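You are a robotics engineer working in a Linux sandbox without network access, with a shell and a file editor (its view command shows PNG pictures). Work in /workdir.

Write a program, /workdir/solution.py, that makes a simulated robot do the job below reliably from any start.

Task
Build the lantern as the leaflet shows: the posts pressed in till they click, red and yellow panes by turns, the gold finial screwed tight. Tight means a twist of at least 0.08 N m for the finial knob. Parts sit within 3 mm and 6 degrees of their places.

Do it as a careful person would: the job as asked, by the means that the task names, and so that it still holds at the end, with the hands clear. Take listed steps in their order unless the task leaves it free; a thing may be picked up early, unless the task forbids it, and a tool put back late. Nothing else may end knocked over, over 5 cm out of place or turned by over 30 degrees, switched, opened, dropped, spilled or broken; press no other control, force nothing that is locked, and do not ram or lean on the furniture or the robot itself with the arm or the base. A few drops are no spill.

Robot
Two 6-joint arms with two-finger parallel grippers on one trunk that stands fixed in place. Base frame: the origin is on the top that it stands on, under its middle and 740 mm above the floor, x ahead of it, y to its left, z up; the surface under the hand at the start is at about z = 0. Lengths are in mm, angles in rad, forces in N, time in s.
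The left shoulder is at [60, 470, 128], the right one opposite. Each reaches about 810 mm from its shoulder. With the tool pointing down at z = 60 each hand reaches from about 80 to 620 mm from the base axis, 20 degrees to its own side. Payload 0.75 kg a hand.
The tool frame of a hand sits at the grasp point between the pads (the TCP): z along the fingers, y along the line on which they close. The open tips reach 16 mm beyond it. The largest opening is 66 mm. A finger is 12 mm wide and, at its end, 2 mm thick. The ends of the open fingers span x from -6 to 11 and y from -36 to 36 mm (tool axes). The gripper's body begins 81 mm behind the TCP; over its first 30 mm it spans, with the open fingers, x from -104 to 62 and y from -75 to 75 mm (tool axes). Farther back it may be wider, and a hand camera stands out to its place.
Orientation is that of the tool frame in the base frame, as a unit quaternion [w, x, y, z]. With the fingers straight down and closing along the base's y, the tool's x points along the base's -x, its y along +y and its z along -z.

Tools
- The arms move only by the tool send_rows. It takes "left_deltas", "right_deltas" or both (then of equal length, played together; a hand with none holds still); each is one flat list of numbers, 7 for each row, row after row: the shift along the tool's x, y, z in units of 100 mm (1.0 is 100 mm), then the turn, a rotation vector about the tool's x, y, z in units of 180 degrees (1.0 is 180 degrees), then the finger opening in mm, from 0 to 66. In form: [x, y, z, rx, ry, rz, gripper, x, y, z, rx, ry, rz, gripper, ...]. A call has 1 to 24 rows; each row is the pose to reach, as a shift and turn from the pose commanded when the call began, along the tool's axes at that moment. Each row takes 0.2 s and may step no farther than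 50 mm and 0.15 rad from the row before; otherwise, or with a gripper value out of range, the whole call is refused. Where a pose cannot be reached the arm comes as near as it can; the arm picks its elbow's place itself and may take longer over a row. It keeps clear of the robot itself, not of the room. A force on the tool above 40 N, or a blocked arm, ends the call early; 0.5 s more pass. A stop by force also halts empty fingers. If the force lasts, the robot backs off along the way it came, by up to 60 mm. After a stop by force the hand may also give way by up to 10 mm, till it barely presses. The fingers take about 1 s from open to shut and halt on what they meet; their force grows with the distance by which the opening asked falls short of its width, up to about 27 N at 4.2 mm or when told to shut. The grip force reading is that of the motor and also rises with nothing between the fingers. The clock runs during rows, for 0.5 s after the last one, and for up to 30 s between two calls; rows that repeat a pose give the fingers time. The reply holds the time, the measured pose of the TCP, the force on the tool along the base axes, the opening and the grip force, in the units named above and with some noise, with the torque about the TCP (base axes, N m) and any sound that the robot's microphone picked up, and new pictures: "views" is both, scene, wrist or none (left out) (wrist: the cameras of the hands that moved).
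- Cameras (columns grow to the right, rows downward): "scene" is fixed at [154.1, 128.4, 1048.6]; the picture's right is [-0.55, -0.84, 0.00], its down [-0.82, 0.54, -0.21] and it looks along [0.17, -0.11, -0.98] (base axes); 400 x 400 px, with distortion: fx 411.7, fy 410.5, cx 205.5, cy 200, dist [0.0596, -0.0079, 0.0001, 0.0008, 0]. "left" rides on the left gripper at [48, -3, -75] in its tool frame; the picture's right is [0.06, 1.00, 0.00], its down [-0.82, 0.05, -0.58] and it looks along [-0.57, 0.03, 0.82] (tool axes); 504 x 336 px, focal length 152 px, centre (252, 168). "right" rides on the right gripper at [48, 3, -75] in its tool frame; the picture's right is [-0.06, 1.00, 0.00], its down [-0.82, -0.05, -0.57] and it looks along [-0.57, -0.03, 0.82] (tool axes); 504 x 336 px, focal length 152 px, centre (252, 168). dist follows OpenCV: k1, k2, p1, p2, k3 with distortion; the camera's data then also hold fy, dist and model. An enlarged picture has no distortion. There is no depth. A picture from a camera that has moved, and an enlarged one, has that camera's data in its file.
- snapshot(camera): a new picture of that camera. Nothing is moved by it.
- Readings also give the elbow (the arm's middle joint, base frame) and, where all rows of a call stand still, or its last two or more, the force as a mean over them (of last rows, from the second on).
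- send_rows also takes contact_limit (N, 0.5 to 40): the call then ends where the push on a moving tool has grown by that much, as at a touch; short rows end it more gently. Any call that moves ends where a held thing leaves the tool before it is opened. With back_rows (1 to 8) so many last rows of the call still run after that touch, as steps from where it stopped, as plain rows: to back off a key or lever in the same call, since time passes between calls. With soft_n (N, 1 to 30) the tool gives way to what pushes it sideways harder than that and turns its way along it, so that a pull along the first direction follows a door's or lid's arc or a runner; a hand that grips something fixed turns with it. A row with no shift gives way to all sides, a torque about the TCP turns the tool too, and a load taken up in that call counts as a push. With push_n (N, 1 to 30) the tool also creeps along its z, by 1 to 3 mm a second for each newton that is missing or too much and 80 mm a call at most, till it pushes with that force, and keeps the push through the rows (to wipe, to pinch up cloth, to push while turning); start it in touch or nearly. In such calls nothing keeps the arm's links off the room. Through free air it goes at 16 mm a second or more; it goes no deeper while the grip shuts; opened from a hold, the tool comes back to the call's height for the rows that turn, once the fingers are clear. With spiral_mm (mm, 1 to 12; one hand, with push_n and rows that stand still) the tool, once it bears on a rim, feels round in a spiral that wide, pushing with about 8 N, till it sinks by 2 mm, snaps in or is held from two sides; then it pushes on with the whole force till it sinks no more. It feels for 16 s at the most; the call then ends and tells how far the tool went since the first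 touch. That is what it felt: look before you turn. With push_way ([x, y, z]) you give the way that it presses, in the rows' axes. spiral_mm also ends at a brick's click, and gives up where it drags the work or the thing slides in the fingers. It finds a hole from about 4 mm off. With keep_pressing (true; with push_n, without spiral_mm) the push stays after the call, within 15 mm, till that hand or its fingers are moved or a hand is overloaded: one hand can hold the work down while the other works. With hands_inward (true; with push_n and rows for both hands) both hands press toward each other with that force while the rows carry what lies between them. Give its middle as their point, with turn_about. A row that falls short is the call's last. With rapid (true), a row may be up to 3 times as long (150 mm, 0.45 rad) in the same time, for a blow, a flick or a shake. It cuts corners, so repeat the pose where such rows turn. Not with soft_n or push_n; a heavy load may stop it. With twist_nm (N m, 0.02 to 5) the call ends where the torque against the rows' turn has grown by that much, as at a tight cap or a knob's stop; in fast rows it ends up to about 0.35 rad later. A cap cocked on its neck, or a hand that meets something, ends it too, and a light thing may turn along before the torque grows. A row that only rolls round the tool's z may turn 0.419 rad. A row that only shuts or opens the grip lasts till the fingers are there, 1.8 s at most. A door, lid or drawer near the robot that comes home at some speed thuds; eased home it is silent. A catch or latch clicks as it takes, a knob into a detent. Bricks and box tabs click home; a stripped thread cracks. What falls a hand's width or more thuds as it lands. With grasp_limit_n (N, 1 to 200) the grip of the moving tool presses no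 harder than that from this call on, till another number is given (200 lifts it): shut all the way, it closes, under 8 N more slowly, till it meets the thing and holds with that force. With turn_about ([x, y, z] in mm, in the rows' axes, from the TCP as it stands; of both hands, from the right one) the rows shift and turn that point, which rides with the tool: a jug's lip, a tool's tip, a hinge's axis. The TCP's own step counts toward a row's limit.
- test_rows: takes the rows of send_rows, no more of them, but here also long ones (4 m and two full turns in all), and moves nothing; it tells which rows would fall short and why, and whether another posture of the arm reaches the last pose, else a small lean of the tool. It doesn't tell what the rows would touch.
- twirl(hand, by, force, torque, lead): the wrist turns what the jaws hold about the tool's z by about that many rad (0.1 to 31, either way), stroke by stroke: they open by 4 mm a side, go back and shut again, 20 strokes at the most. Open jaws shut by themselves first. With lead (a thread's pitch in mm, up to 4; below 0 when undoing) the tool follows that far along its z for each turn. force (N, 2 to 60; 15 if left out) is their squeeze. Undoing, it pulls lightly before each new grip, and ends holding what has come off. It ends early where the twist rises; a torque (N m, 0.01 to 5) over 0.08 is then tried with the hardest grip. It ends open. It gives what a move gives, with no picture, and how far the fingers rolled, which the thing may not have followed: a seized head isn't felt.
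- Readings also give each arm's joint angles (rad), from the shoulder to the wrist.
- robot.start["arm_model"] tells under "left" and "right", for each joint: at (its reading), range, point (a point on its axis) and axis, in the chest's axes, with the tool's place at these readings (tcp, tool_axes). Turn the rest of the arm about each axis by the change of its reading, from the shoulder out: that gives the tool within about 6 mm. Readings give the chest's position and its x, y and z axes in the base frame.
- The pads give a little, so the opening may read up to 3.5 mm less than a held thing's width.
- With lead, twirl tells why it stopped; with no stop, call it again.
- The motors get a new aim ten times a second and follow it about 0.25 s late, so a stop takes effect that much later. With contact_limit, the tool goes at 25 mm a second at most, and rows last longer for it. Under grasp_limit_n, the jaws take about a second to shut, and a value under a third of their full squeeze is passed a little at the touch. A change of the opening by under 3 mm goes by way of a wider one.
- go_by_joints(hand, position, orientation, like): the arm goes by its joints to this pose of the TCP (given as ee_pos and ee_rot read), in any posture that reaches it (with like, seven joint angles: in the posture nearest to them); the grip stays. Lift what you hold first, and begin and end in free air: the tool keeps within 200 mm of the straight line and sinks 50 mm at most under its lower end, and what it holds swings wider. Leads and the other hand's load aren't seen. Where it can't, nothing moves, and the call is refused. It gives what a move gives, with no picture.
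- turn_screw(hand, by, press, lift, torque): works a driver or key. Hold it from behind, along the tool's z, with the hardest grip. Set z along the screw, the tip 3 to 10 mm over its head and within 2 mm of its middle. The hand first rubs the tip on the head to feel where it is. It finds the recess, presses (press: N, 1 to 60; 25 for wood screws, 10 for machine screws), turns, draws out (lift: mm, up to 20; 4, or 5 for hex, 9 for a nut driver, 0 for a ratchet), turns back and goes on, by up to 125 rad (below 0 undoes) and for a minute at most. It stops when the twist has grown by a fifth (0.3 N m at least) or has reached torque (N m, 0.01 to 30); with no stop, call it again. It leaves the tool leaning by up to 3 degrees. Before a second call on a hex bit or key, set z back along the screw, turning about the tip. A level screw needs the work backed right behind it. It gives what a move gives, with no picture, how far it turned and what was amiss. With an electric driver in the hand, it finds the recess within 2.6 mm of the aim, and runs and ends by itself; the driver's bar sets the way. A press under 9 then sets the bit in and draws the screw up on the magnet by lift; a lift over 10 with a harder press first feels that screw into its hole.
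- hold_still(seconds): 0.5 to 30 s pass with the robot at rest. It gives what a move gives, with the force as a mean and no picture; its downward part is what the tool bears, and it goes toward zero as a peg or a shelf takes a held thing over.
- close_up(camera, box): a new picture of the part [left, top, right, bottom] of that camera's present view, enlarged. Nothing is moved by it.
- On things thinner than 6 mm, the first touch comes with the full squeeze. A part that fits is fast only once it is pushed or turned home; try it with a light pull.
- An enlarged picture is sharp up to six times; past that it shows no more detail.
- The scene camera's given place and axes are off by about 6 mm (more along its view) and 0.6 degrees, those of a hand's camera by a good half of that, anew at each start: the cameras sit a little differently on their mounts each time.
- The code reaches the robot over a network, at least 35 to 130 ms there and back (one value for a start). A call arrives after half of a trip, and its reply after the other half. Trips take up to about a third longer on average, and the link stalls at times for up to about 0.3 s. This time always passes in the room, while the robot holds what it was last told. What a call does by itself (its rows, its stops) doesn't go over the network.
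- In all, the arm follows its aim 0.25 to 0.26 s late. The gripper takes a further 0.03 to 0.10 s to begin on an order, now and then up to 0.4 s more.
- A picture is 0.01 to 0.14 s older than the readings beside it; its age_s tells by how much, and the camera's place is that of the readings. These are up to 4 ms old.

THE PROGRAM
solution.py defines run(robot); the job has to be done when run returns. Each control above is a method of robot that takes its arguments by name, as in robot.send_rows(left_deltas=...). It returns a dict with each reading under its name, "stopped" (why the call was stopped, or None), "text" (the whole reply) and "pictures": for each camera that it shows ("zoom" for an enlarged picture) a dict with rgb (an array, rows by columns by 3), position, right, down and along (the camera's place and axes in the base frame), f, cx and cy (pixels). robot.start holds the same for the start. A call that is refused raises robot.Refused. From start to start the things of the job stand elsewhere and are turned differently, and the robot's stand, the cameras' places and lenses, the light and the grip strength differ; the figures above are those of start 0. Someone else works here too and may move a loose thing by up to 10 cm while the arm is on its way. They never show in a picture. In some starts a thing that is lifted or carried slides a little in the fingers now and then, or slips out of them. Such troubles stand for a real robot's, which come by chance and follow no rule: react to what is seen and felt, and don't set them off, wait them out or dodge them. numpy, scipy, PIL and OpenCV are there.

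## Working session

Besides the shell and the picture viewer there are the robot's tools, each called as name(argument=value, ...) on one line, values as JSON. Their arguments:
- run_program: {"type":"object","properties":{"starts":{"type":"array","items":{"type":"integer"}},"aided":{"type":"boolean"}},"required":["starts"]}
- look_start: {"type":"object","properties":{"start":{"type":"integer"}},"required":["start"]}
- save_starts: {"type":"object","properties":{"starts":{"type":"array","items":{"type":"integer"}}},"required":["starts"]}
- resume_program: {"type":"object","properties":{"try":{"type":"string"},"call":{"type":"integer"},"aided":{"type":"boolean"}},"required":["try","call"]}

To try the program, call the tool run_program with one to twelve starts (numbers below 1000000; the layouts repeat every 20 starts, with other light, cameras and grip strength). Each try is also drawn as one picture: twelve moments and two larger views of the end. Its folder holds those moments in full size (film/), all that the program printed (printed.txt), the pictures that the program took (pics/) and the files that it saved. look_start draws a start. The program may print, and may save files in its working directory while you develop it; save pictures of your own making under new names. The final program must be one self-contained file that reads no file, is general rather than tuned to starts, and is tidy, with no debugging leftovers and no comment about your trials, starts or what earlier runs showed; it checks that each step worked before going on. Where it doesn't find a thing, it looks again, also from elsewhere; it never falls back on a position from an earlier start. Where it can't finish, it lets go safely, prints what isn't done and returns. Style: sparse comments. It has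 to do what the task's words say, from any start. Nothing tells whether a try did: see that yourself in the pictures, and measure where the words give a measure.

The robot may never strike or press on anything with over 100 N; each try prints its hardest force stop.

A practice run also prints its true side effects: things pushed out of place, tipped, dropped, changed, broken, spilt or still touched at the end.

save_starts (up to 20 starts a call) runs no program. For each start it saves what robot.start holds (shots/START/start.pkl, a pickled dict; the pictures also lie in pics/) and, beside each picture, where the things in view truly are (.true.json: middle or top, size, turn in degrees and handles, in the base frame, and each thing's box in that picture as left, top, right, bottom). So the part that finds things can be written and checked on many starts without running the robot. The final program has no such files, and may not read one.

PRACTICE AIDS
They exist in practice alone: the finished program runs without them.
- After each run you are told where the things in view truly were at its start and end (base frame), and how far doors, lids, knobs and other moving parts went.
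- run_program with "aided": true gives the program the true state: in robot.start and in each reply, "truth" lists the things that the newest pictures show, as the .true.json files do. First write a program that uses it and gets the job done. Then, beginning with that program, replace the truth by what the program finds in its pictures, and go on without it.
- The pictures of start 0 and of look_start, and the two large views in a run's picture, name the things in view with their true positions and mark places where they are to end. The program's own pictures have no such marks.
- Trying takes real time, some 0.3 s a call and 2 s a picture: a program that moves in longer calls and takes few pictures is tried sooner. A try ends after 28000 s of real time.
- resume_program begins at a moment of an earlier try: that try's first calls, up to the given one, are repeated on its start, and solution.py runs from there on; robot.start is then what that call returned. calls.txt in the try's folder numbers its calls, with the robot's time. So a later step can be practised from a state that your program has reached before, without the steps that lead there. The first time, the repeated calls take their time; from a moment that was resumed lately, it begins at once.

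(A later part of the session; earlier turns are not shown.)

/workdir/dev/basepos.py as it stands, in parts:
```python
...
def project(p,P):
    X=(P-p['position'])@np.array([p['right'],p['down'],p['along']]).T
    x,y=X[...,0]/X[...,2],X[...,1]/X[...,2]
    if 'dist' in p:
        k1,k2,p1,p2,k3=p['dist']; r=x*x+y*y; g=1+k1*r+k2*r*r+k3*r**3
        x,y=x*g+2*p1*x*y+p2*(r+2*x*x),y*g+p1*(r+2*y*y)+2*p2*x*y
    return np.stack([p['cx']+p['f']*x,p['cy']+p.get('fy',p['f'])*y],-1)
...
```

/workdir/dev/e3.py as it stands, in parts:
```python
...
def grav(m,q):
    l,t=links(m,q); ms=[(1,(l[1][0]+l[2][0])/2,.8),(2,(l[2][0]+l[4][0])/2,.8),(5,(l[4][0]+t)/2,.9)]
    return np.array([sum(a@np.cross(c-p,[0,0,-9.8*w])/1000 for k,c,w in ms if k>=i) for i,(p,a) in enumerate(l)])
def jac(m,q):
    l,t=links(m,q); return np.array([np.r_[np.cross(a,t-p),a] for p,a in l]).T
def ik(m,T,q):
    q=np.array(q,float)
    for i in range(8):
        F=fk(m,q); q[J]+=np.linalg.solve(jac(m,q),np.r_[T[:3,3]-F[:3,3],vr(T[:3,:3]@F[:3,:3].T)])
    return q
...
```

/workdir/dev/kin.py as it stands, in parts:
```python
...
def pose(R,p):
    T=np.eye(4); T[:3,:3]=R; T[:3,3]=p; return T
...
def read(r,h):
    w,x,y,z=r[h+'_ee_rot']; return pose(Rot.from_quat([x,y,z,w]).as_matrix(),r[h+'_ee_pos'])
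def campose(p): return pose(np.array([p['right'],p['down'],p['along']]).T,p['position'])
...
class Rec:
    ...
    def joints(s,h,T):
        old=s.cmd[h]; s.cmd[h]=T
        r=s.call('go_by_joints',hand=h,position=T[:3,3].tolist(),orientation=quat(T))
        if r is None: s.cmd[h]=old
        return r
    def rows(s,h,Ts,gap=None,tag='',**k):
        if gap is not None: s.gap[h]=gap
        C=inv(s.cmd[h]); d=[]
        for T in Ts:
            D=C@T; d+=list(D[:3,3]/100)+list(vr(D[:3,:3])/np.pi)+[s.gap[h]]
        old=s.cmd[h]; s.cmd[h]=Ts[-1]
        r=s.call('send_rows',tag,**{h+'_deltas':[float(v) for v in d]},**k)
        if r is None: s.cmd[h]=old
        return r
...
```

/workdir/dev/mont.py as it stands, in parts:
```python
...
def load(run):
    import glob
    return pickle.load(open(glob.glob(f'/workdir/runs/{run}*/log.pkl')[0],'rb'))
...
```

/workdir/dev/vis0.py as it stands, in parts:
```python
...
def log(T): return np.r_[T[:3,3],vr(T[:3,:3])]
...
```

View /workdir/dev/a.png

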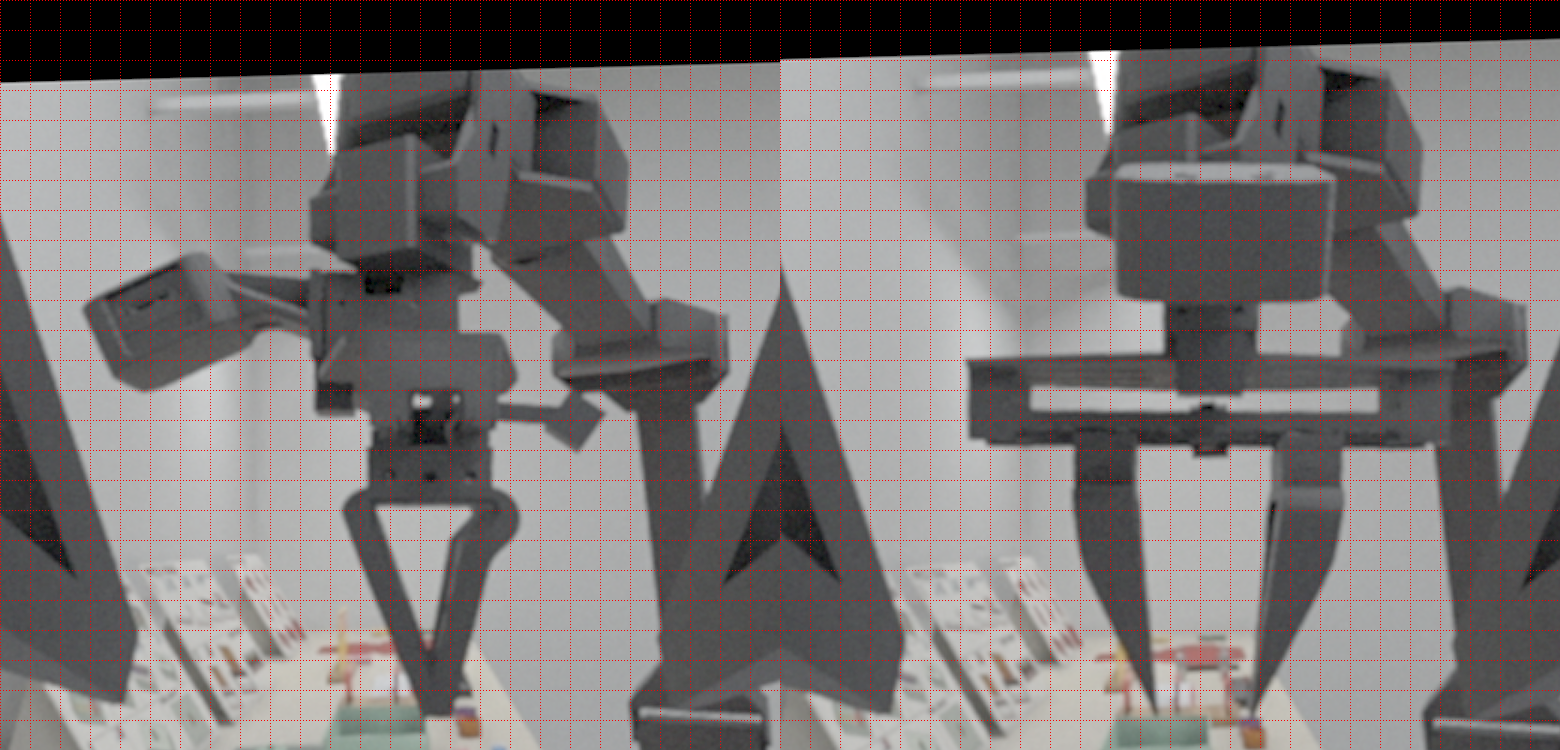

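```bash
cd /workdir/dev; cat > e4.py <<'E'
from e3 import *
np.set_printoptions(precision=1)
h='right'; m=M[h]; rows=[(n,k,r) for n,k,r in L if n.startswith('send') and h+'_deltas' in k]
pq=None
for n,k,r in rows[8:]:
    q=ik(m,read(r,h),r[h+'_joint angles']); qc=ik(m,r['cmd'][h],q)
    Jm=jac(m,q); F=np.array(r[h+'_contact_force'])
    if pq is not None: print(n[10:14],'e',((qc-q)[J]*1000).round().astype(int),'dq',np.clip((q-pq)[J]*1000,-99,99).round().astype(int),'tF',(Jm[:3].T@F/1000)[[0,1,2,4]],'tM',(Jm[3:].T@r[h+'_torque'])[3:]*10,'g',grav(m,q)[[1,2]])
    pq=q
E
python3 e4.py | sed 's/  */ /g'
```

```text
base e [ -5 -9 -22 15 9 1] dq [-13 99 -99 99 99 99] tF [0.6 1.9 4.5 2.8] tM [-0.8 -2.7 -0.1] g [7.3 3.7]
base e [ -4 -34 2 20 -5 -4] dq [-99 -99 99 20 -99 99] tF [-0.4 0.3 -2.7 -2.1] tM [-1.2 1. -0.4] g [6.2 3.7]
base e [ -3 -28 -4 15 -5 -6] dq [ 99 -99 60 -99 -94 99] tF [ 0.1 -0.5 -3.9 -2.4] tM [0.8 3. 0.4] g [5.2 4. ]
base e [ -5 -11 -17 9 -1 -7] dq [-27 99 -99 -68 99 -99] tF [0.3 1.3 3.8 2.1] tM [ 0.8 -2.5 0.2] g [6. 3.8]
base e [ -4 -11 -18 14 1 -11] dq [ 10 66 -88 -99 94 -99] tF [-0.2 0.6 2.5 1.6] tM [ 1.2 -1.3 0.2] g [6.3 3.7]
base e [ -9 -29 -7 20 2 -15] dq [-94 -99 87 99 -99 -99] tF [ 0.2 -0.2 -3.6 -2.5] tM [-0.9 1.1 0.2] g [5.8 3.9]
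base e [ -1 -8 -22 12 11 -7] dq [ 97 99 -99 61 99 -99] tF [0.3 1. 3.8 2.2] tM [ 1.1 -2.8 -0.3] g [6.3 3.7]
 e [-15 -19 -1 12 0 -20] dq [-99 -99 99 -99 -99 -99] tF [ 0.3 -0.4 -2.7 -1.4] tM [0.7 0.3 0.2] g [3. 3.8]
roof e [-1 -8 -2 10 0 -3] dq [ 99 21 99 -82 -63 99] tF [-0.1 -1. -1.7 -0.2] tM [0.7 2.8 0.4] g [2.8 3.5]
 e [-16 -17 -18 23 -1 -12] dq [-99 -99 -99 99 12 99] tF [-0.1 0.9 1. 0. ] tM [-0.8 2.8 -0.3] g [2.5 3.9]
rack e [-12 -3 -4 20 -5 -14] dq [ 82 -27 99 -99 -99 99] tF [ 0.1 -1.2 -1.5 -0.2] tM [-0.5 2.7 0.2] g [2.4 4. ]
 e [-14 0 -19 21 10 -12] dq [-99 99 -99 99 99 -99] tF [0.4 0.8 2.8 1.3] tM [-0.9 -1.4 0.2] g [3.5 3.8]
rack e [ -9 5 -26 17 5 -11] dq [-99 99 -99 4 -60 -99] tF [-0.4 0.3 3. 1.9] tM [-0.7 2.8 0.4] g [5.4 3.8]
 e [ -5 -8 -16 14 -12 -9] dq [ 99 75 -51 -47 -99 -99] tF [-0.1 1.1 3.6 2.2] tM [0.6 2.1 0.4] g [6.2 4.1]
cand e [ -1 -8 -2 24 -6 -11] dq [ 19 58 99 -61 -99 77] tF [-0.4 -2.1 -2.3 -0.8] tM [1. 2.6 0.6] g [6.3 3.8]
 e [ -8 -26 -26 19 10 -11] dq [-16 -40 -99 56 99 -75] tF [0.1 3.1 2.1 0.2] tM [-0.7 -1.6 -0.2] g [6.3 4.1]
 e [-15 -8 -2 10 10 -16] dq [-99 -99 99 58 99 -99] tF [ 0.2 -0.2 -2.6 -1.4] tM [ 0.9 -2.7 0. ] g [2.9 3.8]
 e [ -1 -9 -22 13 5 -2] dq [ 99 99 -99 -3 -99 99] tF [-0. 1.7 4.3 2.3] tM [-0.7 -1.2 -0.4] g [6.5 3.8]
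step e [ -2 -12 -18 10 3 -3] dq [-1 5 -7 3 3 -2] tF [-0.2 1.2 4.1 2.5] tM [-0.7 -2.4 0.1] g [6.6 3.8]
step e [ -4 -11 -18 11 5 -5] dq [ 0 1 -2 -1 -1 0] tF [-0. 1.4 4. 2.3] tM [-0.5 -2.5 0.3] g [6.6 3.8]
step e [ -5 -10 -19 11 4 -4] dq [-1 1 -2 0 1 -4] tF [0.5 1.5 4. 2.2] tM [-0.7 -2.5 0.2] g [6.6 3.8]
step e [ -5 -9 -20 11 4 -6] dq [-2 0 -2 0 2 1] tF [0.1 1.7 4.3 2.4] tM [-0.7 -2.6 -0.1] g [6.6 3.8]
step e [ -5 -8 -20 12 4 -6] dq [-5 3 -5 0 1 -5] tF [-0.3 1.3 4.1 2.5] tM [-0.6 -2.9 -0.1] g [6.6 3.8]
step e [ -4 -10 -20 12 5 -5] dq [-5 5 -5 0 0 -5] tF [-0.2 1.1 4.2 2.6] tM [-0.4 -2. 0.2] g [6.6 3.8]
step e [ -5 -8 -22 12 5 -6] dq [-3 2 -4 0 1 -3] tF [0.3 1.3 4. 2.4] tM [-0.4 -3. -0.3] g [6.6 3.8]
step e [ -1 -12 -16 12 3 -2] dq [ 0 0 -1 0 1 0] tF [-0.4 1.2 2.2 1.1] tM [-0.4 -1.8 0.2] g [6.6 3.8]
step e [ 1 -16 -10 12 2 0] dq [2 0 0 0 0 2] tF [ 0.2 0. -0.2 -0.2] tM [-0.8 -0.4 0.1] g [6.6 3.8]
step e [ 2 -19 -6 12 0 1] dq [4 0 1 0 0 4] tF [-0.4 -0.5 -1.2 -0.7] tM [-0.2 0.3 -0.3] g [6.6 3.8]
step e [ 3 -23 -3 10 -2 2] dq [3 0 3 2 1 3] tF [-0.2 -1. -3.2 -1.9] tM [-0.4 2.2 -0.1] g [6.6 3.8]
step e [ 1 -26 -4 13 0 0] dq [ 6 0 6 -3 -4 6] tF [ 0.4 -1.1 -3.8 -2.3] tM [ 0.5 2.8 -0.2] g [6.6 3.8]
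step e [ 0 -29 -6 14 3 -1] dq [ 5 -1 7 -1 -4 5] tF [-0.2 -0.9 -4. -2.6] tM [ 0.7 2.9 -0.4] g [6.6 3.8]
step e [ 1 -33 -6 11 2 0] dq [ 3 0 5 2 -1 3] tF [ 0.1 -0.4 -3.7 -2.6] tM [0.6 2. 0.1] g [6.6 3.8]
step e [ -6 -25 -16 12 5 -7] dq [-1 0 0 0 0 -1] tF [-0.2 0.1 -1.4 -1.1] tM [0.8 2.2 0.3] g [6.6 3.8]
step e [ -4 -22 -21 12 6 -5] dq [0 0 0 0 0 0] tF [0.3 1.2 1.9 0.9] tM [ 0.8 -0.3 0.4] g [6.6 3.8]
step e [ -4 -20 -21 13 7 -6] dq [ 1 1 -5 -2 1 1] tF [-0.1 1.7 2.8 1.3] tM [ 0.7 -1.7 0.1] g [6.6 3.8]
step e [ -2 -16 -22 12 7 -3] dq [-1 0 -2 2 2 -1] tF [0.1 1.9 3.4 1.6] tM [ 0.6 -2.4 -0.1] g [6.6 3.8]
step e [ -1 -12 -28 12 12 -2] dq [ 0 -2 1 0 -4 0] tF [-0.4 1.9 3.6 1.7] tM [ 0.7 -2.4 -0.1] g [6.6 3.8]
step e [ 0 -9 -23 12 9 -1] dq [ 2 4 -14 0 6 2] tF [-0. 1.4 4. 2.4] tM [ 0.6 -2.5 -0.1] g [6.6 3.8]
step e [ -3 -7 -26 15 11 -4] dq [ 5 4 -6 -3 1 5] tF [-0.2 1.5 4.1 2.4] tM [ 0.6 -2.8 -0.1] g [6.7 3.8]
step e [ -2 -9 -25 15 11 -3] dq [ 1 7 -10 0 3 1] tF [-0. 1.2 4.1 2.6] tM [ 0.5 -3.1 -0.1] g [6.7 3.8]
step e [ -4 -14 -16 15 8 -5] dq [0 0 0 0 0 0] tF [0.1 0.9 1.1 0.4] tM [ 0.5 -2. 0. ] g [6.7 3.8]
step e [ -6 -21 -7 15 5 -7] dq [0 0 0 0 0 0] tF [-0. -0.6 -2.6 -1.7] tM [0.7 0.4 0.1] g [6.7 3.8]
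step e [ -7 -27 -5 14 1 -8] dq [-2 0 7 0 2 -2] tF [ 0.4 -0.9 -3.8 -2.4] tM [0.7 2.5 0.1] g [6.7 3.8]
step e [ -7 -33 -8 15 2 -9] dq [-2 0 11 -1 -4 -2] tF [ 0.5 -0.6 -4.4 -3. ] tM [0.8 2.3 0.2] g [6.7 3.8]
step e [ -7 -32 -7 15 1 -9] dq [-2 -6 9 0 -2 -2] tF [ 0.1 -0.4 -4.4 -3.1] tM [0.7 2.7 0.2] g [6.6 3.8]
step e [ -8 -34 -4 15 0 -10] dq [-2 -4 6 0 -1 -2] tF [-0. -0.7 -4.3 -2.9] tM [0.6 2.4 0.6] g [6.6 3.8]
step e [ -4 -34 -3 12 0 -5] dq [-6 -6 7 3 -3 -7] tF [ 0.3 -0.5 -4. -2.8] tM [0.3 2.9 0.4] g [6.6 3.8]
step e [ 0 -21 -23 12 7 -1] dq [ 0 -1 2 0 -2 0] tF [-0.4 2.4 2.8 0.8] tM [ 0.8 -1.8 -0.2] g [6.6 3.8]
step e [ -1 -21 -25 14 10 -3] dq [ 1 0 0 -3 0 2] tF [-0.3 1.9 2.5 0.9] tM [ 0.4 -2.7 0.2] g [6.6 3.8]
step e [ -1 -21 -26 14 11 -3] dq [ 0 -1 -2 0 3 0] tF [-0. 2.4 2.9 0.9] tM [ 0.5 -3.1 0.1] g [6.6 3.8]
step e [ -2 -21 -24 14 10 -3] dq [ 1 0 -5 0 4 0] tF [0. 2.5 3. 1. ] tM [ 0.3 -2.7 -0.4] g [6.6 3.8]
step e [ -1 -22 -21 14 7 -3] dq [-1 1 -7 0 6 -1] tF [-0.4 2.2 2.7 0.9] tM [ 0.4 -2.4 -0.2] g [6.6 3.8]
step e [ -1 -21 -21 14 10 -3] dq [ 0 -2 -5 1 4 0] tF [-0.2 2.1 3. 1.2] tM [ 0.7 -2.7 0. ] g [6.6 3.8]
step e [ -1 -21 -21 14 10 -2] dq [-1 0 -6 0 7 -1] tF [-0.5 1.9 2.7 1.1] tM [ 0.5 -2.6 -0.2] g [6.6 3.8]
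step e [ -4 -23 -21 14 9 -5] dq [ 3 1 -6 -1 8 3] tF [-0.4 2.1 2.9 1.1] tM [ 0.6 -2.6 0. ] g [6.6 3.8]
step e [ -4 -23 -14 14 1 -5] dq [0 0 0 0 1 0] tF [-0.3 0.4 -0.2 -0.4] tM [0.4 2.1 0.2] g [6.6 3.8]
step e [ -3 -20 -11 14 2 -4] dq [ 0 -2 2 1 -7 0] tF [ 0. -0.6 -1.4 -0.8] tM [0.3 2.9 0.2] g [6.6 3.8]
step e [ -3 -21 -4 14 0 -3] dq [ 0 1 -1 0 -5 -2] tF [ 0.3 -1.2 -3.2 -1.8] tM [0.1 2.6 0.3] g [6.6 3.8]
step e [ -4 -20 -6 14 2 -3] dq [ 0 0 8 0 -8 0] tF [-0.2 -1.1 -2.9 -1.7] tM [ 0.3 2.6 -0.1] g [6.6 3.8]
step e [ -3 -19 -7 14 2 -3] dq [-1 0 7 0 -7 -1] tF [-0.1 -1.2 -2.7 -1.4] tM [ 0.3 2.7 -0. ] g [6.6 3.8]
step e [ -4 -19 -3 15 0 -4] dq [ 1 0 2 -1 -4 2] tF [ 0.2 -1.2 -2.9 -1.6] tM [ 0.1 2.7 -0.2] g [6.6 3.8]
step e [ -5 -18 -7 15 3 -5] dq [ 0 -1 10 0 -9 1] tF [-0.1 -1.1 -2.6 -1.4] tM [ 0.2 3. -0. ] g [6.6 3.8]
step e [ -3 -20 -17 14 9 -2] dq [-1 1 -2 1 7 -2] tF [-0.1 0.9 1.1 0.4] tM [ 0.2 -2.8 0. ] g [6.6 3.8]
```

```bash
cd /workdir/dev; cat > e5.py <<'E'
from e3 import *
np.set_printoptions(precision=2)
st=2*np.pi/4096
for h in('right','left'):
    m=M[h]; A=[];B=[];C=[];Q=[]
    for n,k,r in L:
        if h+'_ee_pos' not in r: continue
        q=np.array(r[h+'_joint angles']); Q.append((q/st+.5)%1-.5)
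        A.append(log(inv(fk(m,q))@read(r,h)))
        if h in r.get('pictures',{}):
            B.append(log(inv(fk(m,q))@campose(r['pictures'][h]))); C.append(log(inv(read(r,h))@campose(r['pictures'][h])))
    k=np.array([1,1,1,1000,1000,1000])
    print(h,np.std(Q,0),np.std(A,0)*k,np.std(B,0)*k,np.std(C,0)*k,np.mean(B,0),sep='\n')
# idle arm
print(np.array([r['left_ee_pos']+r['left_joint angles'] for n,k,r in L if 'step' in n][:8])*([1]*3+[1000]*7))
for s in range(0,20,3):
    d=pickle.load(open(f'../shots/{s}/start.pkl','rb'))
    for h in('left','right'):
        m=d['arm_model'][h]; T=pose(np.array(m['tool_axes']).T,np.array(m['tcp'])+[0,0,128])
        print(s,h,log(inv(T)@campose(d['pictures'][h]))*[1,1,1,57.3,57.3,57.3],d['pictures'][h]['f'],m['point'][1],np.array(m['at'])/st)
E
python3 e5.py
```

```text
right
[0.28 0.28 0.   0.29 0.21 0.29 0.27]
[0.21 0.22 0.32 0.99 1.24 0.85]
[0.45 0.33 0.31 0.6  1.03 0.85]
[0.39 0.28 0.23 1.22 0.66 0.99]
[ 47.93   2.74 -74.14  -0.47  -0.5    1.57]
left
[0.24 0.26 0.   0.29 0.23 0.25 0.16]
[0.21 0.2  0.3  0.87 1.08 1.19]
[0.33 0.22 0.33 0.94 0.83 0.75]
[0.28 0.16 0.21 1.   0.82 0.68]
[ 48.22  -2.61 -74.5   -0.49  -0.46   1.46]
[[ 301.3  298.1  274.4  630.  -190.     0.  1627.   -16.  1719.    94. ]
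 [ 301.2  298.1  274.4  630.  -190.     0.  1627.   -16.  1719.    94. ]
 [ 301.1  298.2  274.4  630.  -190.     0.  1627.   -16.  1719.    94. ]
 [ 301.1  298.3  274.4  630.  -190.     0.  1627.   -16.  1719.    94. ]
 [ 301.   298.3  274.4  630.  -192.     0.  1627.   -16.  1719.    94. ]
 [ 301.   298.4  274.4  630.  -192.     0.  1627.   -16.  1719.    94. ]
 [ 300.9  298.4  274.4  630.  -192.     0.  1627.   -16.  1719.    94. ]
 [ 300.9  298.5  274.4  630.  -192.     0.  1627.   -16.  1721.    94. ]]
0 left [ 48.24  -2.86 -74.36 -28.01 -26.36  83.56] 151.9 [60.0, 470.0, 0.0] [ 595.63  208.89    0.    762.77    0.34 1087.49  591.76]
0 right [ 48.33   3.43 -73.82 -26.83 -28.45  90.15] 151.9 [60.0, -470.0, 0.0] [ 569.46   51.88    0.    916.14   -0.23 1089.99  565.93]
3 left [ 48.12  -2.91 -73.7  -28.1  -26.35  83.54] 151.9 [60.0, 470.0, 0.0] [ 477.87  141.42    0.    860.85    0.23 1056.08  475.02]
3 right [ 48.36   3.21 -74.04 -26.89 -28.44  90.14] 151.9 [60.0, -470.0, 0.0] [ 582.77  140.06    0.    862.44    0.68 1056.43  579.13]
6 left [ 48.34  -2.89 -74.46 -28.16 -26.43  83.68] 151.9 [60.0, 470.0, 0.0] [ 613.83  304.7     0.    613.03    0.46 1141.76  610.42]
6 right [ 48.09   3.56 -74.12 -26.94 -28.5   90.27] 151.9 [60.0, -470.0, 0.0] [ 477.75  138.58    0.    863.8     0.   1055.86  474.  ]
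9 left [ 47.97  -3.26 -74.41 -28.09 -26.43  83.66] 151.9 [60.0, 470.0, 0.0] [ 643.76  545.68    0.    181.02    0.   1333.25  639.09]
9 right [ 48.54   2.72 -74.18 -26.9  -28.52  90.26] 151.9 [60.0, -470.0, 0.0] [ 419.16   76.69    0.    947.77   -0.11 1033.67  415.63]
12 left [ 47.48  -2.62 -74.44 -28.16 -26.52  83.62] 151.9 [60.0, 470.0, 0.0] [ 613.72  302.99    0.    615.99    1.14 1140.16  609.51]
12 right [ 47.93   2.46 -74.12 -26.96 -28.59  90.2 ] 151.9 [60.0, -470.0, 0.0] [ 557.4   -45.06    0.    858.79    0.23 1243.25  555.46]
15 left [ 47.67  -3.14 -74.26 -28.17 -26.51  83.69] 151.9 [60.0, 470.0, 0.0] [-470.7    20.25    0.   1040.95   -2.16 1006.02 -467.97]
15 right [ 48.17   2.27 -73.9  -26.94 -28.58  90.26] 151.9 [60.0, -470.0, 0.0] [ 592.67  195.02    0.    782.9     0.11 1080.43  589.71]
18 left [ 47.84  -2.71 -74.36 -28.09 -26.47  83.61] 151.9 [60.0, 470.0, 0.0] [-297.75   20.37    0.   1035.95   -0.11 1010.92 -296.27]
18 right [ 47.64   2.42 -74.01 -26.87 -28.55  90.19] 151.9 [60.0, -470.0, 0.0] [ 561.72   17.18    0.    862.55    0.91 1176.8   558.76]
```

```bash
mkdir -p /workdir/dev/parts; cd /workdir/dev; cat > parts/00_head.py <<'E'
"""Builds the New Year lantern: candle, posts, panes, frame, roof, finial.

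Lengths are in mm, angles in rad, poses are 4 x 4 matrices in the base frame.
"""
import cv2
import numpy as np
from scipy.ndimage import gaussian_filter1d
from scipy.optimize import least_squares
from scipy.sparse.csgraph import dijkstra
from scipy.spatial.transform import Rotation

DEG = np.pi / 180
SIXTH = np.pi / 3
UP = np.array([0.0, 0.0, 1.0])


class Trouble(Exception):
    """A step did not work out."""


# ---------------------------------------------------------------- poses

def rot(v):
    return cv2.Rodrigues(np.array(v, float))[0]


def rotvec(R):
    return Rotation.from_matrix(R).as_rotvec()


def pose(p=(0, 0, 0), R=None):
    T = np.eye(4)
    T[:3, 3] = p
    if R is not None:
        T[:3, :3] = R
    return T


def flat(x, y, z=0.0, yaw=0.0):
    return pose((x, y, z), rot(UP * yaw))


def inv(T):
    return pose(-T[:3, :3].T @ T[:3, 3], T[:3, :3].T)


def step(x):
    return pose(x[:3], rot(x[3:]))


def gap_between(A, B):
    """Shift and turn from pose A to pose B, along A's axes."""
    D = inv(A) @ B
    return np.r_[D[:3, 3], rotvec(D[:3, :3])]


def apply(T, P):
    return np.asarray(P, float) @ T[:3, :3].T + T[:3, 3]


def raised(T, dz):
    return pose(UP * dz) @ T


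def yaw_of(T):
    return np.arctan2(T[1, 0], T[0, 0])


def wrap(a, period=2 * np.pi):
    return (a + period / 2) % period - period / 2


def polar(r, a, z=0.0):
    return np.array([r * np.cos(a), r * np.sin(a), z])


def pointing(p, heading, lean=0.0):
    """Tool pose whose camera looks toward `heading`, the fingers leaning that way."""
    return pose(p, rot(UP * heading) @ np.diag([-1.0, 1, -1]) @ rot((0, -lean, 0)))


def norm(v):
    return np.linalg.norm(v, axis=-1)

E
cat > parts/10_arm.py <<'E'

# ---------------------------------------------------------------- arms

JOINTS = [0, 1, 3, 4, 5, 6]
STIFFNESS = np.array([43, 265, 227, 78, 37, 10.4])
FRICTION = np.array([3, 12, 9, 2, 4, 3]) * 1e-3
MASSES = np.array([0.8, 0.9, 0.4, 0.0])
FULL_OPEN = 66.0


class Arm:
    """One arm: its kinematics as read, its calibration, and a servo for its soft joints."""

    def __init__(self, robot, hand):
        self.robot, self.hand = robot, hand
        start = robot.start
        model = start["arm_model"][hand]
        chest = np.array(start[hand + "_ee_pos"]) - model["tcp"]
        self.at = np.array(model["at"])[JOINTS]
        self.limits = np.array(model["range"])[JOINTS] + (0.08, -0.08)
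        self.limits[2, 0] = 0.25
        self.points = np.array(model["point"])[JOINTS] + chest
        self.axes = np.array(model["axis"])[JOINTS]
        self.axes /= norm(self.axes)[:, None]
        self.cross = np.array([np.cross(np.eye(3), a) for a in self.axes])
        self.home = pose(model["tcp"] + chest,
                         Rotation.from_matrix(np.array(model["tool_axes"]).T).as_matrix())
        self.shoulder = self.points[1]
        self.side = np.sign(self.shoulder[1])
        self.mount = inv(self.home) @ camera_pose(start["pictures"][hand])
        self.lens = self.mount.copy()
        self.error = np.zeros(15)
        self.servo = np.c_[np.zeros(6), FRICTION]
        self.servo_doubt = np.array([np.diag([f, 0.4 * f]) ** 2 for f in FRICTION])
        self.grip = FULL_OPEN
        self.load = None
        self.heard = ""
        self.take_in(start)
        self.aim = self.read_pose(self.q + self.sag(self.q))
        self.aim_known = False

    def links(self, q):
        """Each link's displacement from the model's posture; q may be a stack."""
        turn = (q - self.at)[..., None, None]
        R = np.eye(3) + np.sin(turn) * self.cross + (1 - np.cos(turn)) * (self.cross @ self.cross)
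        T = np.zeros(R.shape[:-2] + (4, 4))
        T[..., :3, :3] = R
        T[..., :3, 3] = self.points - (R @ self.points[..., None])[..., 0]
        T[..., 3, 3] = 1
        for i in range(1, 6):
            T[..., i, :, :] = T[..., i - 1, :, :] @ T[..., i, :, :]
        return T

    def read_pose(self, q):
        return self.links(q)[..., 5, :, :] @ self.home

    def camera(self, q, error=None):
        e = self.error if error is None else error
        return pose(e[12:]) @ self.read_pose(q + e[:6]) @ self.mount @ step(e[6:12])

    def tool(self, q=None):
        """Where the fingers truly are."""
        return self.camera(self.q if q is None else q) @ inv(self.lens)

    def screws(self, q):
        T = self.links(q)
        points = (T[:, :3, :3] @ self.points[..., None])[..., 0] + T[:, :3, 3]
        return points, (T[:, :3, :3] @ self.axes[..., None])[..., 0]

    def jacobian(self, q, point):
        points, axes = self.screws(q)
        return np.c_[np.cross(axes, point - points), axes].T

    def solve(self, forward, T, q):
        for _ in range(25):
            F = forward(q)
            miss = np.r_[T[:3, 3] - F[:3, 3], 200 * rotvec(T[:3, :3] @ F[:3, :3].T)]
            if norm(miss) < 0.01:
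                return q
            J = self.jacobian(q, F[:3, 3]) * np.repeat([1, 200], 3)[:, None]
            dq = np.linalg.solve(J.T @ J + np.eye(6), J.T @ miss)
            q = q + dq * min(1, 0.6 / abs(dq).max())
            q[2] = max(q[2], 0.04)
        return None

    def heading(self, p):
        return np.arctan2(p[1] - self.shoulder[1], p[0] - self.shoulder[0])

    def reach(self, T, near=None):
        """Joint angles that put the fingers at T, or None."""
        wrist = apply(T, (0, 0, -norm(self.points[4] - self.home[:3, 3])))
        span = norm(self.points[2] - self.shoulder) + norm(self.points[4] - self.points[2])
        if norm(wrist - self.shoulder) > span + 10:
            return None
        if near is None:
            heading = self.heading(wrist)
            roll = wrap(np.arctan2(-T[0, 1], T[1, 1]) - heading) * self.side
            near = np.array([-heading * self.side, 0.4, 1.1, 0, 1.4, roll])
        q = self.solve(self.tool, T, near)
        if q is None or (q < self.limits[:, 0]).any() or (q > self.limits[:, 1]).any():
            return None
        return q

    def weight_levers(self, q):
        points, axes = self.screws(q)
        hand = apply(self.read_pose(q), [(0, 0, 0), (-100, 0, 0)])
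        lever = [np.cross(axes, c - points)[:, 2] * (np.arange(6) <= last)
                 for c, last in zip((points[2], points[4], *hand), (1, 3, 5, 5))]
        return np.array(lever).T * 9.81e-3

    def sag(self, q):
        """How far the joints' aims lie from q when they just carry the arm."""
        return self.weight_levers(q) @ MASSES / STIFFNESS + self.servo[:, 0]

    def take_in(self, reply):
        hand = self.hand
        q = np.array(reply[hand + "_joint angles"])[JOINTS]
        F = self.read_pose(q)
        J = self.jacobian(q, F[:3, 3])[:3]
        miss = reply[hand + "_ee_pos"] - F[:3, 3]
        self.q = q + J.T @ np.linalg.solve(J @ J.T + 4e4 * np.eye(3), miss)
        self.gap = reply[hand + "_finger_gap"]
        self.heard += " ".join(line for line in reply["text"].splitlines() if "sound" in line)

    def call(self, tool, **arguments):
        try:
            reply = getattr(self.robot, tool)(**arguments)
        except self.robot.Refused as refusal:
            raise Trouble(f"{tool} refused: {refusal}")
        self.take_in(reply)
        return reply

    def lose_aim(self):
        self.aim = self.read_pose(self.q + self.sag(self.q))
        self.aim_known = False

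    def fix_aim(self):
        """Gives an absolute aim, from which the relative rows are then counted."""
        x, y, z, w = Rotation.from_matrix(self.aim[:3, :3]).as_quat()
        self.call("go_by_joints", hand=self.hand, position=self.aim[:3, 3].tolist(),
                  orientation=[w, x, y, z], like=np.insert(self.q, 2, 0).tolist())
        self.aim_known = True

    def send(self, aims, grips=None, **options):
        """Sends joint aims as rows; raises Trouble if the robot stops."""
        rows, last = [], self.aim
        grips = np.broadcast_to(self.grip if grips is None else grips, len(aims))
        for T, grip in zip(self.read_pose(np.array(aims)), grips):
            d = gap_between(last, T)
            n = int(max(norm(d[:3]) / 48, norm(d[3:]) / 0.145)) + 1
            rows += [(last @ step(d * k / n), grip) for k in range(1, n + 1)]
            last = T
        for first in range(0, len(rows), 24):
            deltas = []
            for T, self.grip in rows[first:first + 24]:
                d = gap_between(self.aim, T)
                deltas += [*(d[:3] / 100).tolist(), *(d[3:] / np.pi).tolist(), float(self.grip)]
            reply = self.call("send_rows", **{self.hand + "_deltas": deltas}, **options)
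            self.aim = T
            if reply["stopped"] or "out of reach" in reply["text"]:
                self.lose_aim()
                if reply["stopped"]:
                    raise Trouble(f"{self.hand} arm stopped: {reply['stopped']}")

    def follow(self, path, learn=True, rest=True):
        """Runs through the joint path, leading each joint by its sag and friction."""
        moves = np.diff([self.q, *path], axis=0)
        ways = np.sign(moves) * (abs(moves) > 1e-4)
        ways[:, abs(moves).sum(0) < 4e-4] = 0
        band = self.servo[:, 1]
        aims = [self.q + self.sag(self.q) + 0.85 * band * ways[0]]
        aims += [q + self.sag(q) + band * way for q, way in zip(path, ways)]
        last, way = aims[-1], ways[-1]
        self.send(aims + [last] * 2 + [last - band * way] * rest)
        if learn and self.aim_known:
            for j in np.flatnonzero(way):
                self.learn(j, way[j], path[-1][j] - self.q[j])

    def learn(self, j, way, short):
        h = np.array([1, way])
        P = self.servo_doubt[j] + np.diag([0.06, 0.01]) ** 2 * FRICTION[j] ** 2
        gain = P @ h / (h @ P @ h + 7e-4 ** 2)
        self.servo[j] += gain * np.clip(short, -FRICTION[j], FRICTION[j])
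        self.servo_doubt[j] = P - np.outer(gain, h @ P)

    def spaced(self, corners, pace):
        """Rows along a joint path with these corners, easing in and out of each leg."""
        path = []
        for a, b in zip(corners, corners[1:]):
            probes = self.read_pose(np.linspace(a, b, 5))[:, :3, 3]
            n = int(max(norm(np.diff(probes, axis=0)).sum() / pace, abs(b - a).max() / 0.11)) + 1
            rates = np.minimum(np.minimum(np.arange(1, n + 3), np.arange(n + 2, 0, -1)), 2.5)
            path += [a + (b - a) * s for s in np.cumsum(rates) / rates.sum()]
        return path

    def line(self, T, pace):
        """Joint path on the straight line from here to T."""
        here, q, path = self.tool(), self.q, []
        d = gap_between(here, T)
        n = int(max(norm(d[:3]) / pace, norm(d[3:]) * 150 / pace)) + 1
        for k in range(1, n + 1):
            q = self.solve(self.tool, here @ step(d * k / n), q)
            if q is None:
                raise Trouble(f"out of the {self.hand} arm's reach")
            path.append(q)
        return path

    def glide(self, T, pace=10.0, **options):
        self.follow(self.line(T, pace), **options)

    def set_grip(self, grip, **options):
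        self.send([self.q + self.sag(self.q)], grip, **options)


def camera_pose(picture):
    R = np.array([picture["right"], picture["down"], picture["along"]]).T
    return pose(picture["position"], Rotation.from_matrix(R).as_matrix())

E
cat > logger.py <<'E'
import pickle, time, traceback, numpy as np, cv2
class Proxy:
    def __init__(s,robot):
        s._r=robot; s.start=robot.start; s.Refused=robot.Refused; s.log=[('start',{},robot.start)]; s.tag=''; s.notes=[]; s.t0=time.time()
    def __getattr__(s,n):
        f=getattr(s._r,n)
        def g(**k):
            r=f(**k); s.log.append((n+':'+s.tag,k,r)); return r
        return g
    def note(s,*a): s.notes.append((len(s.log)-1,)+a)
    def save(s):
        pickle.dump(s.log,open('log.pkl','wb')); pickle.dump(s.notes,open('notes.pkl','wb')); print('real time',round(time.time()-s.t0),'calls',len(s.log))
E
cat > build.sh <<'E'
#!/bin/bash
# build.sh [experiment file]
cd /workdir/dev; cat parts/*.py > lib.py; cat lib.py $1 > ../solution.py; python3 -m py_compile ../solution.py
E
chmod +x build.sh
cat > x1.py <<'E'

import sys; sys.path.insert(0,'/workdir/dev')
from logger import Proxy
def run(robot):
    R=Proxy(robot)
    try:
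        arms=[Arm(R,h) for h in('left','right')]
        def go(a,T,tag=''):
            q=a.reach(T); assert q is not None,T
            q0=a.q.copy(); a.follow(a.spaced([a.q,q],35)); R.note('go',a.hand,q0,q,a.q.copy(),a.servo.copy(),a.aim_known)
        def cu(a,box,tag):
            R.tag=tag; R.close_up(camera=a.hand,box=box); R.tag=''
        park=lambda a: pointing((300,a.side*400,270),-a.side*.3)
        for a in arms: go(a,park(a)); a.fix_aim()
        for a in arms:
            s=a.side
            go(a,pointing((290,s*240,290),0,20*DEG)); cu(a,[0,0,252,168],'far'); cu(a,[252,0,504,168],'far')
            go(a,pointing((180,s*230,270),0,0*DEG)); cu(a,[126,0,378,168],'near')
            for g in(66,36,10):
                a.set_grip(g); cu(a,[168,112,336,224],'finger')
            a.set_grip(66)
            c=np.array([255,10,200]) if s>0 else np.array([270,-100,200])
            for k,(dy,lean) in enumerate([(0,15),(80,0),(-80,0),(150,-5)]):
                go(a,pointing(c+[0,0,15*(k%2)],-s*(68-dy)*DEG,lean*DEG)); cu(a,[126,0,378,168],'base')
            go(a,park(a))
    finally: R.save()
E
./build.sh x1.py
```

```text
(no output)
```

run_program(starts=[0,1,3,11])

```text
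start 0: the program ran to its end; ended at 98 s after 52 calls; force stops 0; side effects: none; picture: runs/006_start0/film.png
truly, at the start (base frame, mm): electric candle middle [451.0, -21.0, 36.0], turned -78.0 degrees; red pane middle [397.0, -265.0, 71.0], turned -86.0 degrees; red pane middle [438.0, -262.0, 71.0], turned -86.0 degrees; yellow pane middle [443.0, -342.0, 71.0], turned -86.0 degrees; red pane middle [483.0, -260.0, 71.0], turned -86.0 degrees; yellow pane middle [488.0, -339.0, 71.0], turned -86.0 degrees; lantern frame middle [191.0, 188.0, 7.0], turned -35.0 degrees; lantern roof middle [187.0, -296.0, 35.0], turned 13.0 degrees; lantern post middle [404.0, 239.0, 79.0], turned 110.0 degrees; lantern post middle [422.0, 190.0, 79.0], turned 110.0 degrees; lantern post middle [440.0, 142.0, 79.0], turned 110.0 degrees; lantern post middle [453.0, 257.0, 79.0], turned 110.0 degrees; lantern post middle [471.0, 208.0, 79.0], turned 110.0 degrees; lantern post middle [489.0, 160.0, 79.0], turned 110.0 degrees; finial knob middle [326.0, -220.0, 22.0], turned 84.0 degrees; post holder middle [447.0, 199.0, 9.0], turned -70.0 degrees
truly, at the end (base frame, mm): electric candle middle [451.0, -21.0, 36.0], turned -78.0 degrees; red pane middle [397.0, -265.0, 71.0], turned -86.0 degrees; yellow pane middle [399.0, -345.0, 71.0], turned -86.0 degrees; red pane middle [438.0, -262.0, 71.0], turned -86.0 degrees; yellow pane middle [443.0, -342.0, 71.0], turned -86.0 degrees; red pane middle [483.0, -260.0, 71.0], turned -86.0 degrees; yellow pane middle [488.0, -339.0, 71.0], turned -86.0 degrees; lantern frame middle [191.0, 188.0, 7.0], turned -35.0 degrees; lantern roof middle [187.0, -296.0, 35.0], turned 13.0 degrees; lantern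 post middle [404.0, 239.0, 79.0], turned 110.0 degrees; lantern post middle [422.0, 190.0, 79.0], turned 110.0 degrees; lantern post middle [440.0, 142.0, 79.0], turned 110.0 degrees; lantern post middle [453.0, 257.0, 79.0], turned 110.0 degrees; lantern post middle [471.0, 208.0, 79.0], turned 110.0 degrees; lantern post middle [489.0, 160.0, 79.0], turned 110.0 degrees; finial knob middle [326.0, -220.0, 22.0], turned 84.0 degrees
real time 88 calls 53

start 1: the program ran to its end; ended at 99 s after 52 calls; force stops 0; side effects: none; picture: runs/006_start1/film.png
truly, at the start (base frame, mm): electric candle middle [489.0, 118.0, 36.0], turned -14.0 degrees; red pane middle [376.0, -261.0, 71.0], turned -73.0 degrees; yellow pane middle [396.0, -339.0, 71.0], turned -73.0 degrees; red pane middle [416.0, -249.0, 71.0], turned -73.0 degrees; yellow pane middle [439.0, -325.0, 71.0], turned -73.0 degrees; red pane middle [459.0, -236.0, 71.0], turned -73.0 degrees; yellow pane middle [482.0, -312.0, 71.0], turned -73.0 degrees; lantern frame middle [157.0, 164.0, 7.0], turned 99.0 degrees; lantern roof middle [188.0, -290.0, 35.0], turned -18.0 degrees; lantern post middle [363.0, 243.0, 79.0], turned 96.0 degrees; lantern post middle [369.0, 192.0, 79.0], turned 96.0 degrees; lantern post middle [374.0, 140.0, 79.0], turned 96.0 degrees; lantern post middle [414.0, 249.0, 79.0], turned 96.0 degrees; lantern post middle [420.0, 197.0, 79.0], turned 96.0 degrees; lantern post middle [426.0, 146.0, 79.0], turned 96.0 degrees; finial knob middle [288.0, 124.0, 22.0], turned -159.0 degrees
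truly, at the end (base frame, mm): electric candle middle [489.0, 118.0, 36.0], turned -14.0 degrees; red pane middle [376.0, -261.0, 71.0], turned -73.0 degrees; yellow pane middle [396.0, -339.0, 71.0], turned -73.0 degrees; red pane middle [416.0, -249.0, 71.0], turned -73.0 degrees; yellow pane middle [439.0, -325.0, 71.0], turned -73.0 degrees; red pane middle [459.0, -236.0, 71.0], turned -73.0 degrees; yellow pane middle [482.0, -312.0, 71.0], turned -73.0 degrees; lantern frame middle [157.0, 164.0, 7.0], turned 99.0 degrees; lantern roof middle [188.0, -290.0, 35.0], turned -18.0 degrees; lantern post middle [363.0, 243.0, 79.0], turned 96.0 degrees; lantern post middle [369.0, 192.0, 79.0], turned 96.0 degrees; lantern post middle [374.0, 140.0, 79.0], turned 96.0 degrees; lantern post middle [414.0, 249.0, 79.0], turned 96.0 degrees; lantern post middle [420.0, 197.0, 79.0], turned 96.0 degrees; lantern post middle [426.0, 146.0, 79.0], turned 96.0 degrees; finial knob middle [288.0, 124.0, 22.0], turned -159.0 degrees
real time 92 calls 53

start 3: the program ran to its end; ended at 99 s after 52 calls; force stops 0; side effects: none; picture: runs/006_start3/film.png
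truly, at the start (base frame, mm): electric candle middle [483.0, 278.0, 36.0], turned -163.0 degrees; red pane middle [322.0, -210.0, 71.0], turned -81.0 degrees; yellow pane middle [331.0, -289.0, 71.0], turned -81.0 degrees; red pane middle [363.0, -203.0, 71.0], turned -81.0 degrees; yellow pane middle [375.0, -282.0, 71.0], turned -81.0 degrees; red pane middle [407.0, -196.0, 71.0], turned -81.0 degrees; yellow pane middle [420.0, -275.0, 71.0], turned -81.0 degrees; lantern frame middle [207.0, 237.0, 7.0], turned -84.0 degrees; lantern roof middle [60.0, -227.0, 35.0], turned 1.0 degrees; lantern post middle [341.0, 268.0, 79.0], turned 101.0 degrees; lantern post middle [351.0, 217.0, 79.0], turned 101.0 degrees; lantern post middle [360.0, 166.0, 79.0], turned 101.0 degrees; lantern post middle [392.0, 278.0, 79.0], turned 101.0 degrees; lantern post middle [402.0, 227.0, 79.0], turned 101.0 degrees; lantern post middle [412.0, 176.0, 79.0], turned 101.0 degrees; finial knob middle [243.0, -182.0, 22.0], turned -169.0 degrees
truly, at the end (base frame, mm): electric candle middle [483.0, 278.0, 36.0], turned -163.0 degrees; red pane middle [322.0, -210.0, 71.0], turned -81.0 degrees; yellow pane middle [331.0, -289.0, 71.0], turned -81.0 degrees; red pane middle [363.0, -203.0, 71.0], turned -81.0 degrees; yellow pane middle [375.0, -282.0, 71.0], turned -81.0 degrees; red pane middle [407.0, -196.0, 71.0], turned -81.0 degrees; yellow pane middle [420.0, -275.0, 71.0], turned -81.0 degrees; lantern frame middle [207.0, 237.0, 7.0], turned -84.0 degrees; lantern roof middle [60.0, -227.0, 35.0], turned 1.0 degrees; lantern post middle [341.0, 268.0, 79.0], turned 101.0 degrees; lantern post middle [351.0, 217.0, 79.0], turned 101.0 degrees; lantern post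 middle [360.0, 166.0, 79.0], turned 101.0 degrees; lantern post middle [392.0, 278.0, 79.0], turned 101.0 degrees; lantern post middle [402.0, 227.0, 79.0], turned 101.0 degrees; lantern post middle [412.0, 176.0, 79.0], turned 101.0 degrees; finial knob middle [243.0, -182.0, 22.0], turned -169.0 degrees
real time 87 calls 53

start 11: the program ran to its end; ended at 98 s after 52 calls; force stops 0; side effects: none; picture: runs/006_start11/film.png
truly, at the start (base frame, mm): electric candle middle [442.0, -44.0, 36.0], turned -16.0 degrees; red pane middle [442.0, -206.0, 71.0], turned -118.0 degrees; yellow pane middle [401.0, -275.0, 71.0], turned -118.0 degrees; red pane middle [478.0, -226.0, 71.0], turned -118.0 degrees; yellow pane middle [440.0, -296.0, 71.0], turned -118.0 degrees; red pane middle [518.0, -247.0, 71.0], turned -118.0 degrees; yellow pane middle [480.0, -317.0, 71.0], turned -118.0 degrees; lantern frame middle [73.0, 175.0, 7.0], turned 173.0 degrees; lantern roof middle [116.0, -232.0, 35.0], turned -180.0 degrees; lantern post middle [435.0, 313.0, 79.0], turned 62.0 degrees; lantern post middle [411.0, 267.0, 79.0], turned 62.0 degrees; lantern post middle [387.0, 221.0, 79.0], turned 62.0 degrees; lantern post middle [481.0, 289.0, 79.0], turned 62.0 degrees; lantern post middle [457.0, 243.0, 79.0], turned 62.0 degrees; lantern post middle [433.0, 197.0, 79.0], turned 62.0 degrees; finial knob middle [446.0, 11.0, 22.0], turned 7.0 degrees
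truly, at the end (base frame, mm): electric candle middle [442.0, -44.0, 36.0], turned -16.0 degrees; red pane middle [442.0, -206.0, 71.0], turned -118.0 degrees; yellow pane middle [401.0, -275.0, 71.0], turned -118.0 degrees; red pane middle [478.0, -226.0, 71.0], turned -118.0 degrees; yellow pane middle [440.0, -296.0, 71.0], turned -118.0 degrees; red pane middle [518.0, -247.0, 71.0], turned -118.0 degrees; yellow pane middle [480.0, -317.0, 71.0], turned -118.0 degrees; lantern frame middle [73.0, 175.0, 7.0], turned 173.0 degrees; lantern roof middle [116.0, -232.0, 35.0], turned -180.0 degrees; lantern post middle [435.0, 313.0, 79.0], turned 62.0 degrees; lantern post middle [411.0, 267.0, 79.0], turned 62.0 degrees; lantern post middle [387.0, 221.0, 79.0], turned 62.0 degrees; lantern post middle [481.0, 289.0, 79.0], turned 62.0 degrees; lantern post middle [457.0, 243.0, 79.0], turned 62.0 degrees; lantern post middle [433.0, 197.0, 79.0], turned 62.0 degrees; finial knob middle [446.0, 11.0, 22.0], turned 7.0 degrees
real time 86 calls 53
```

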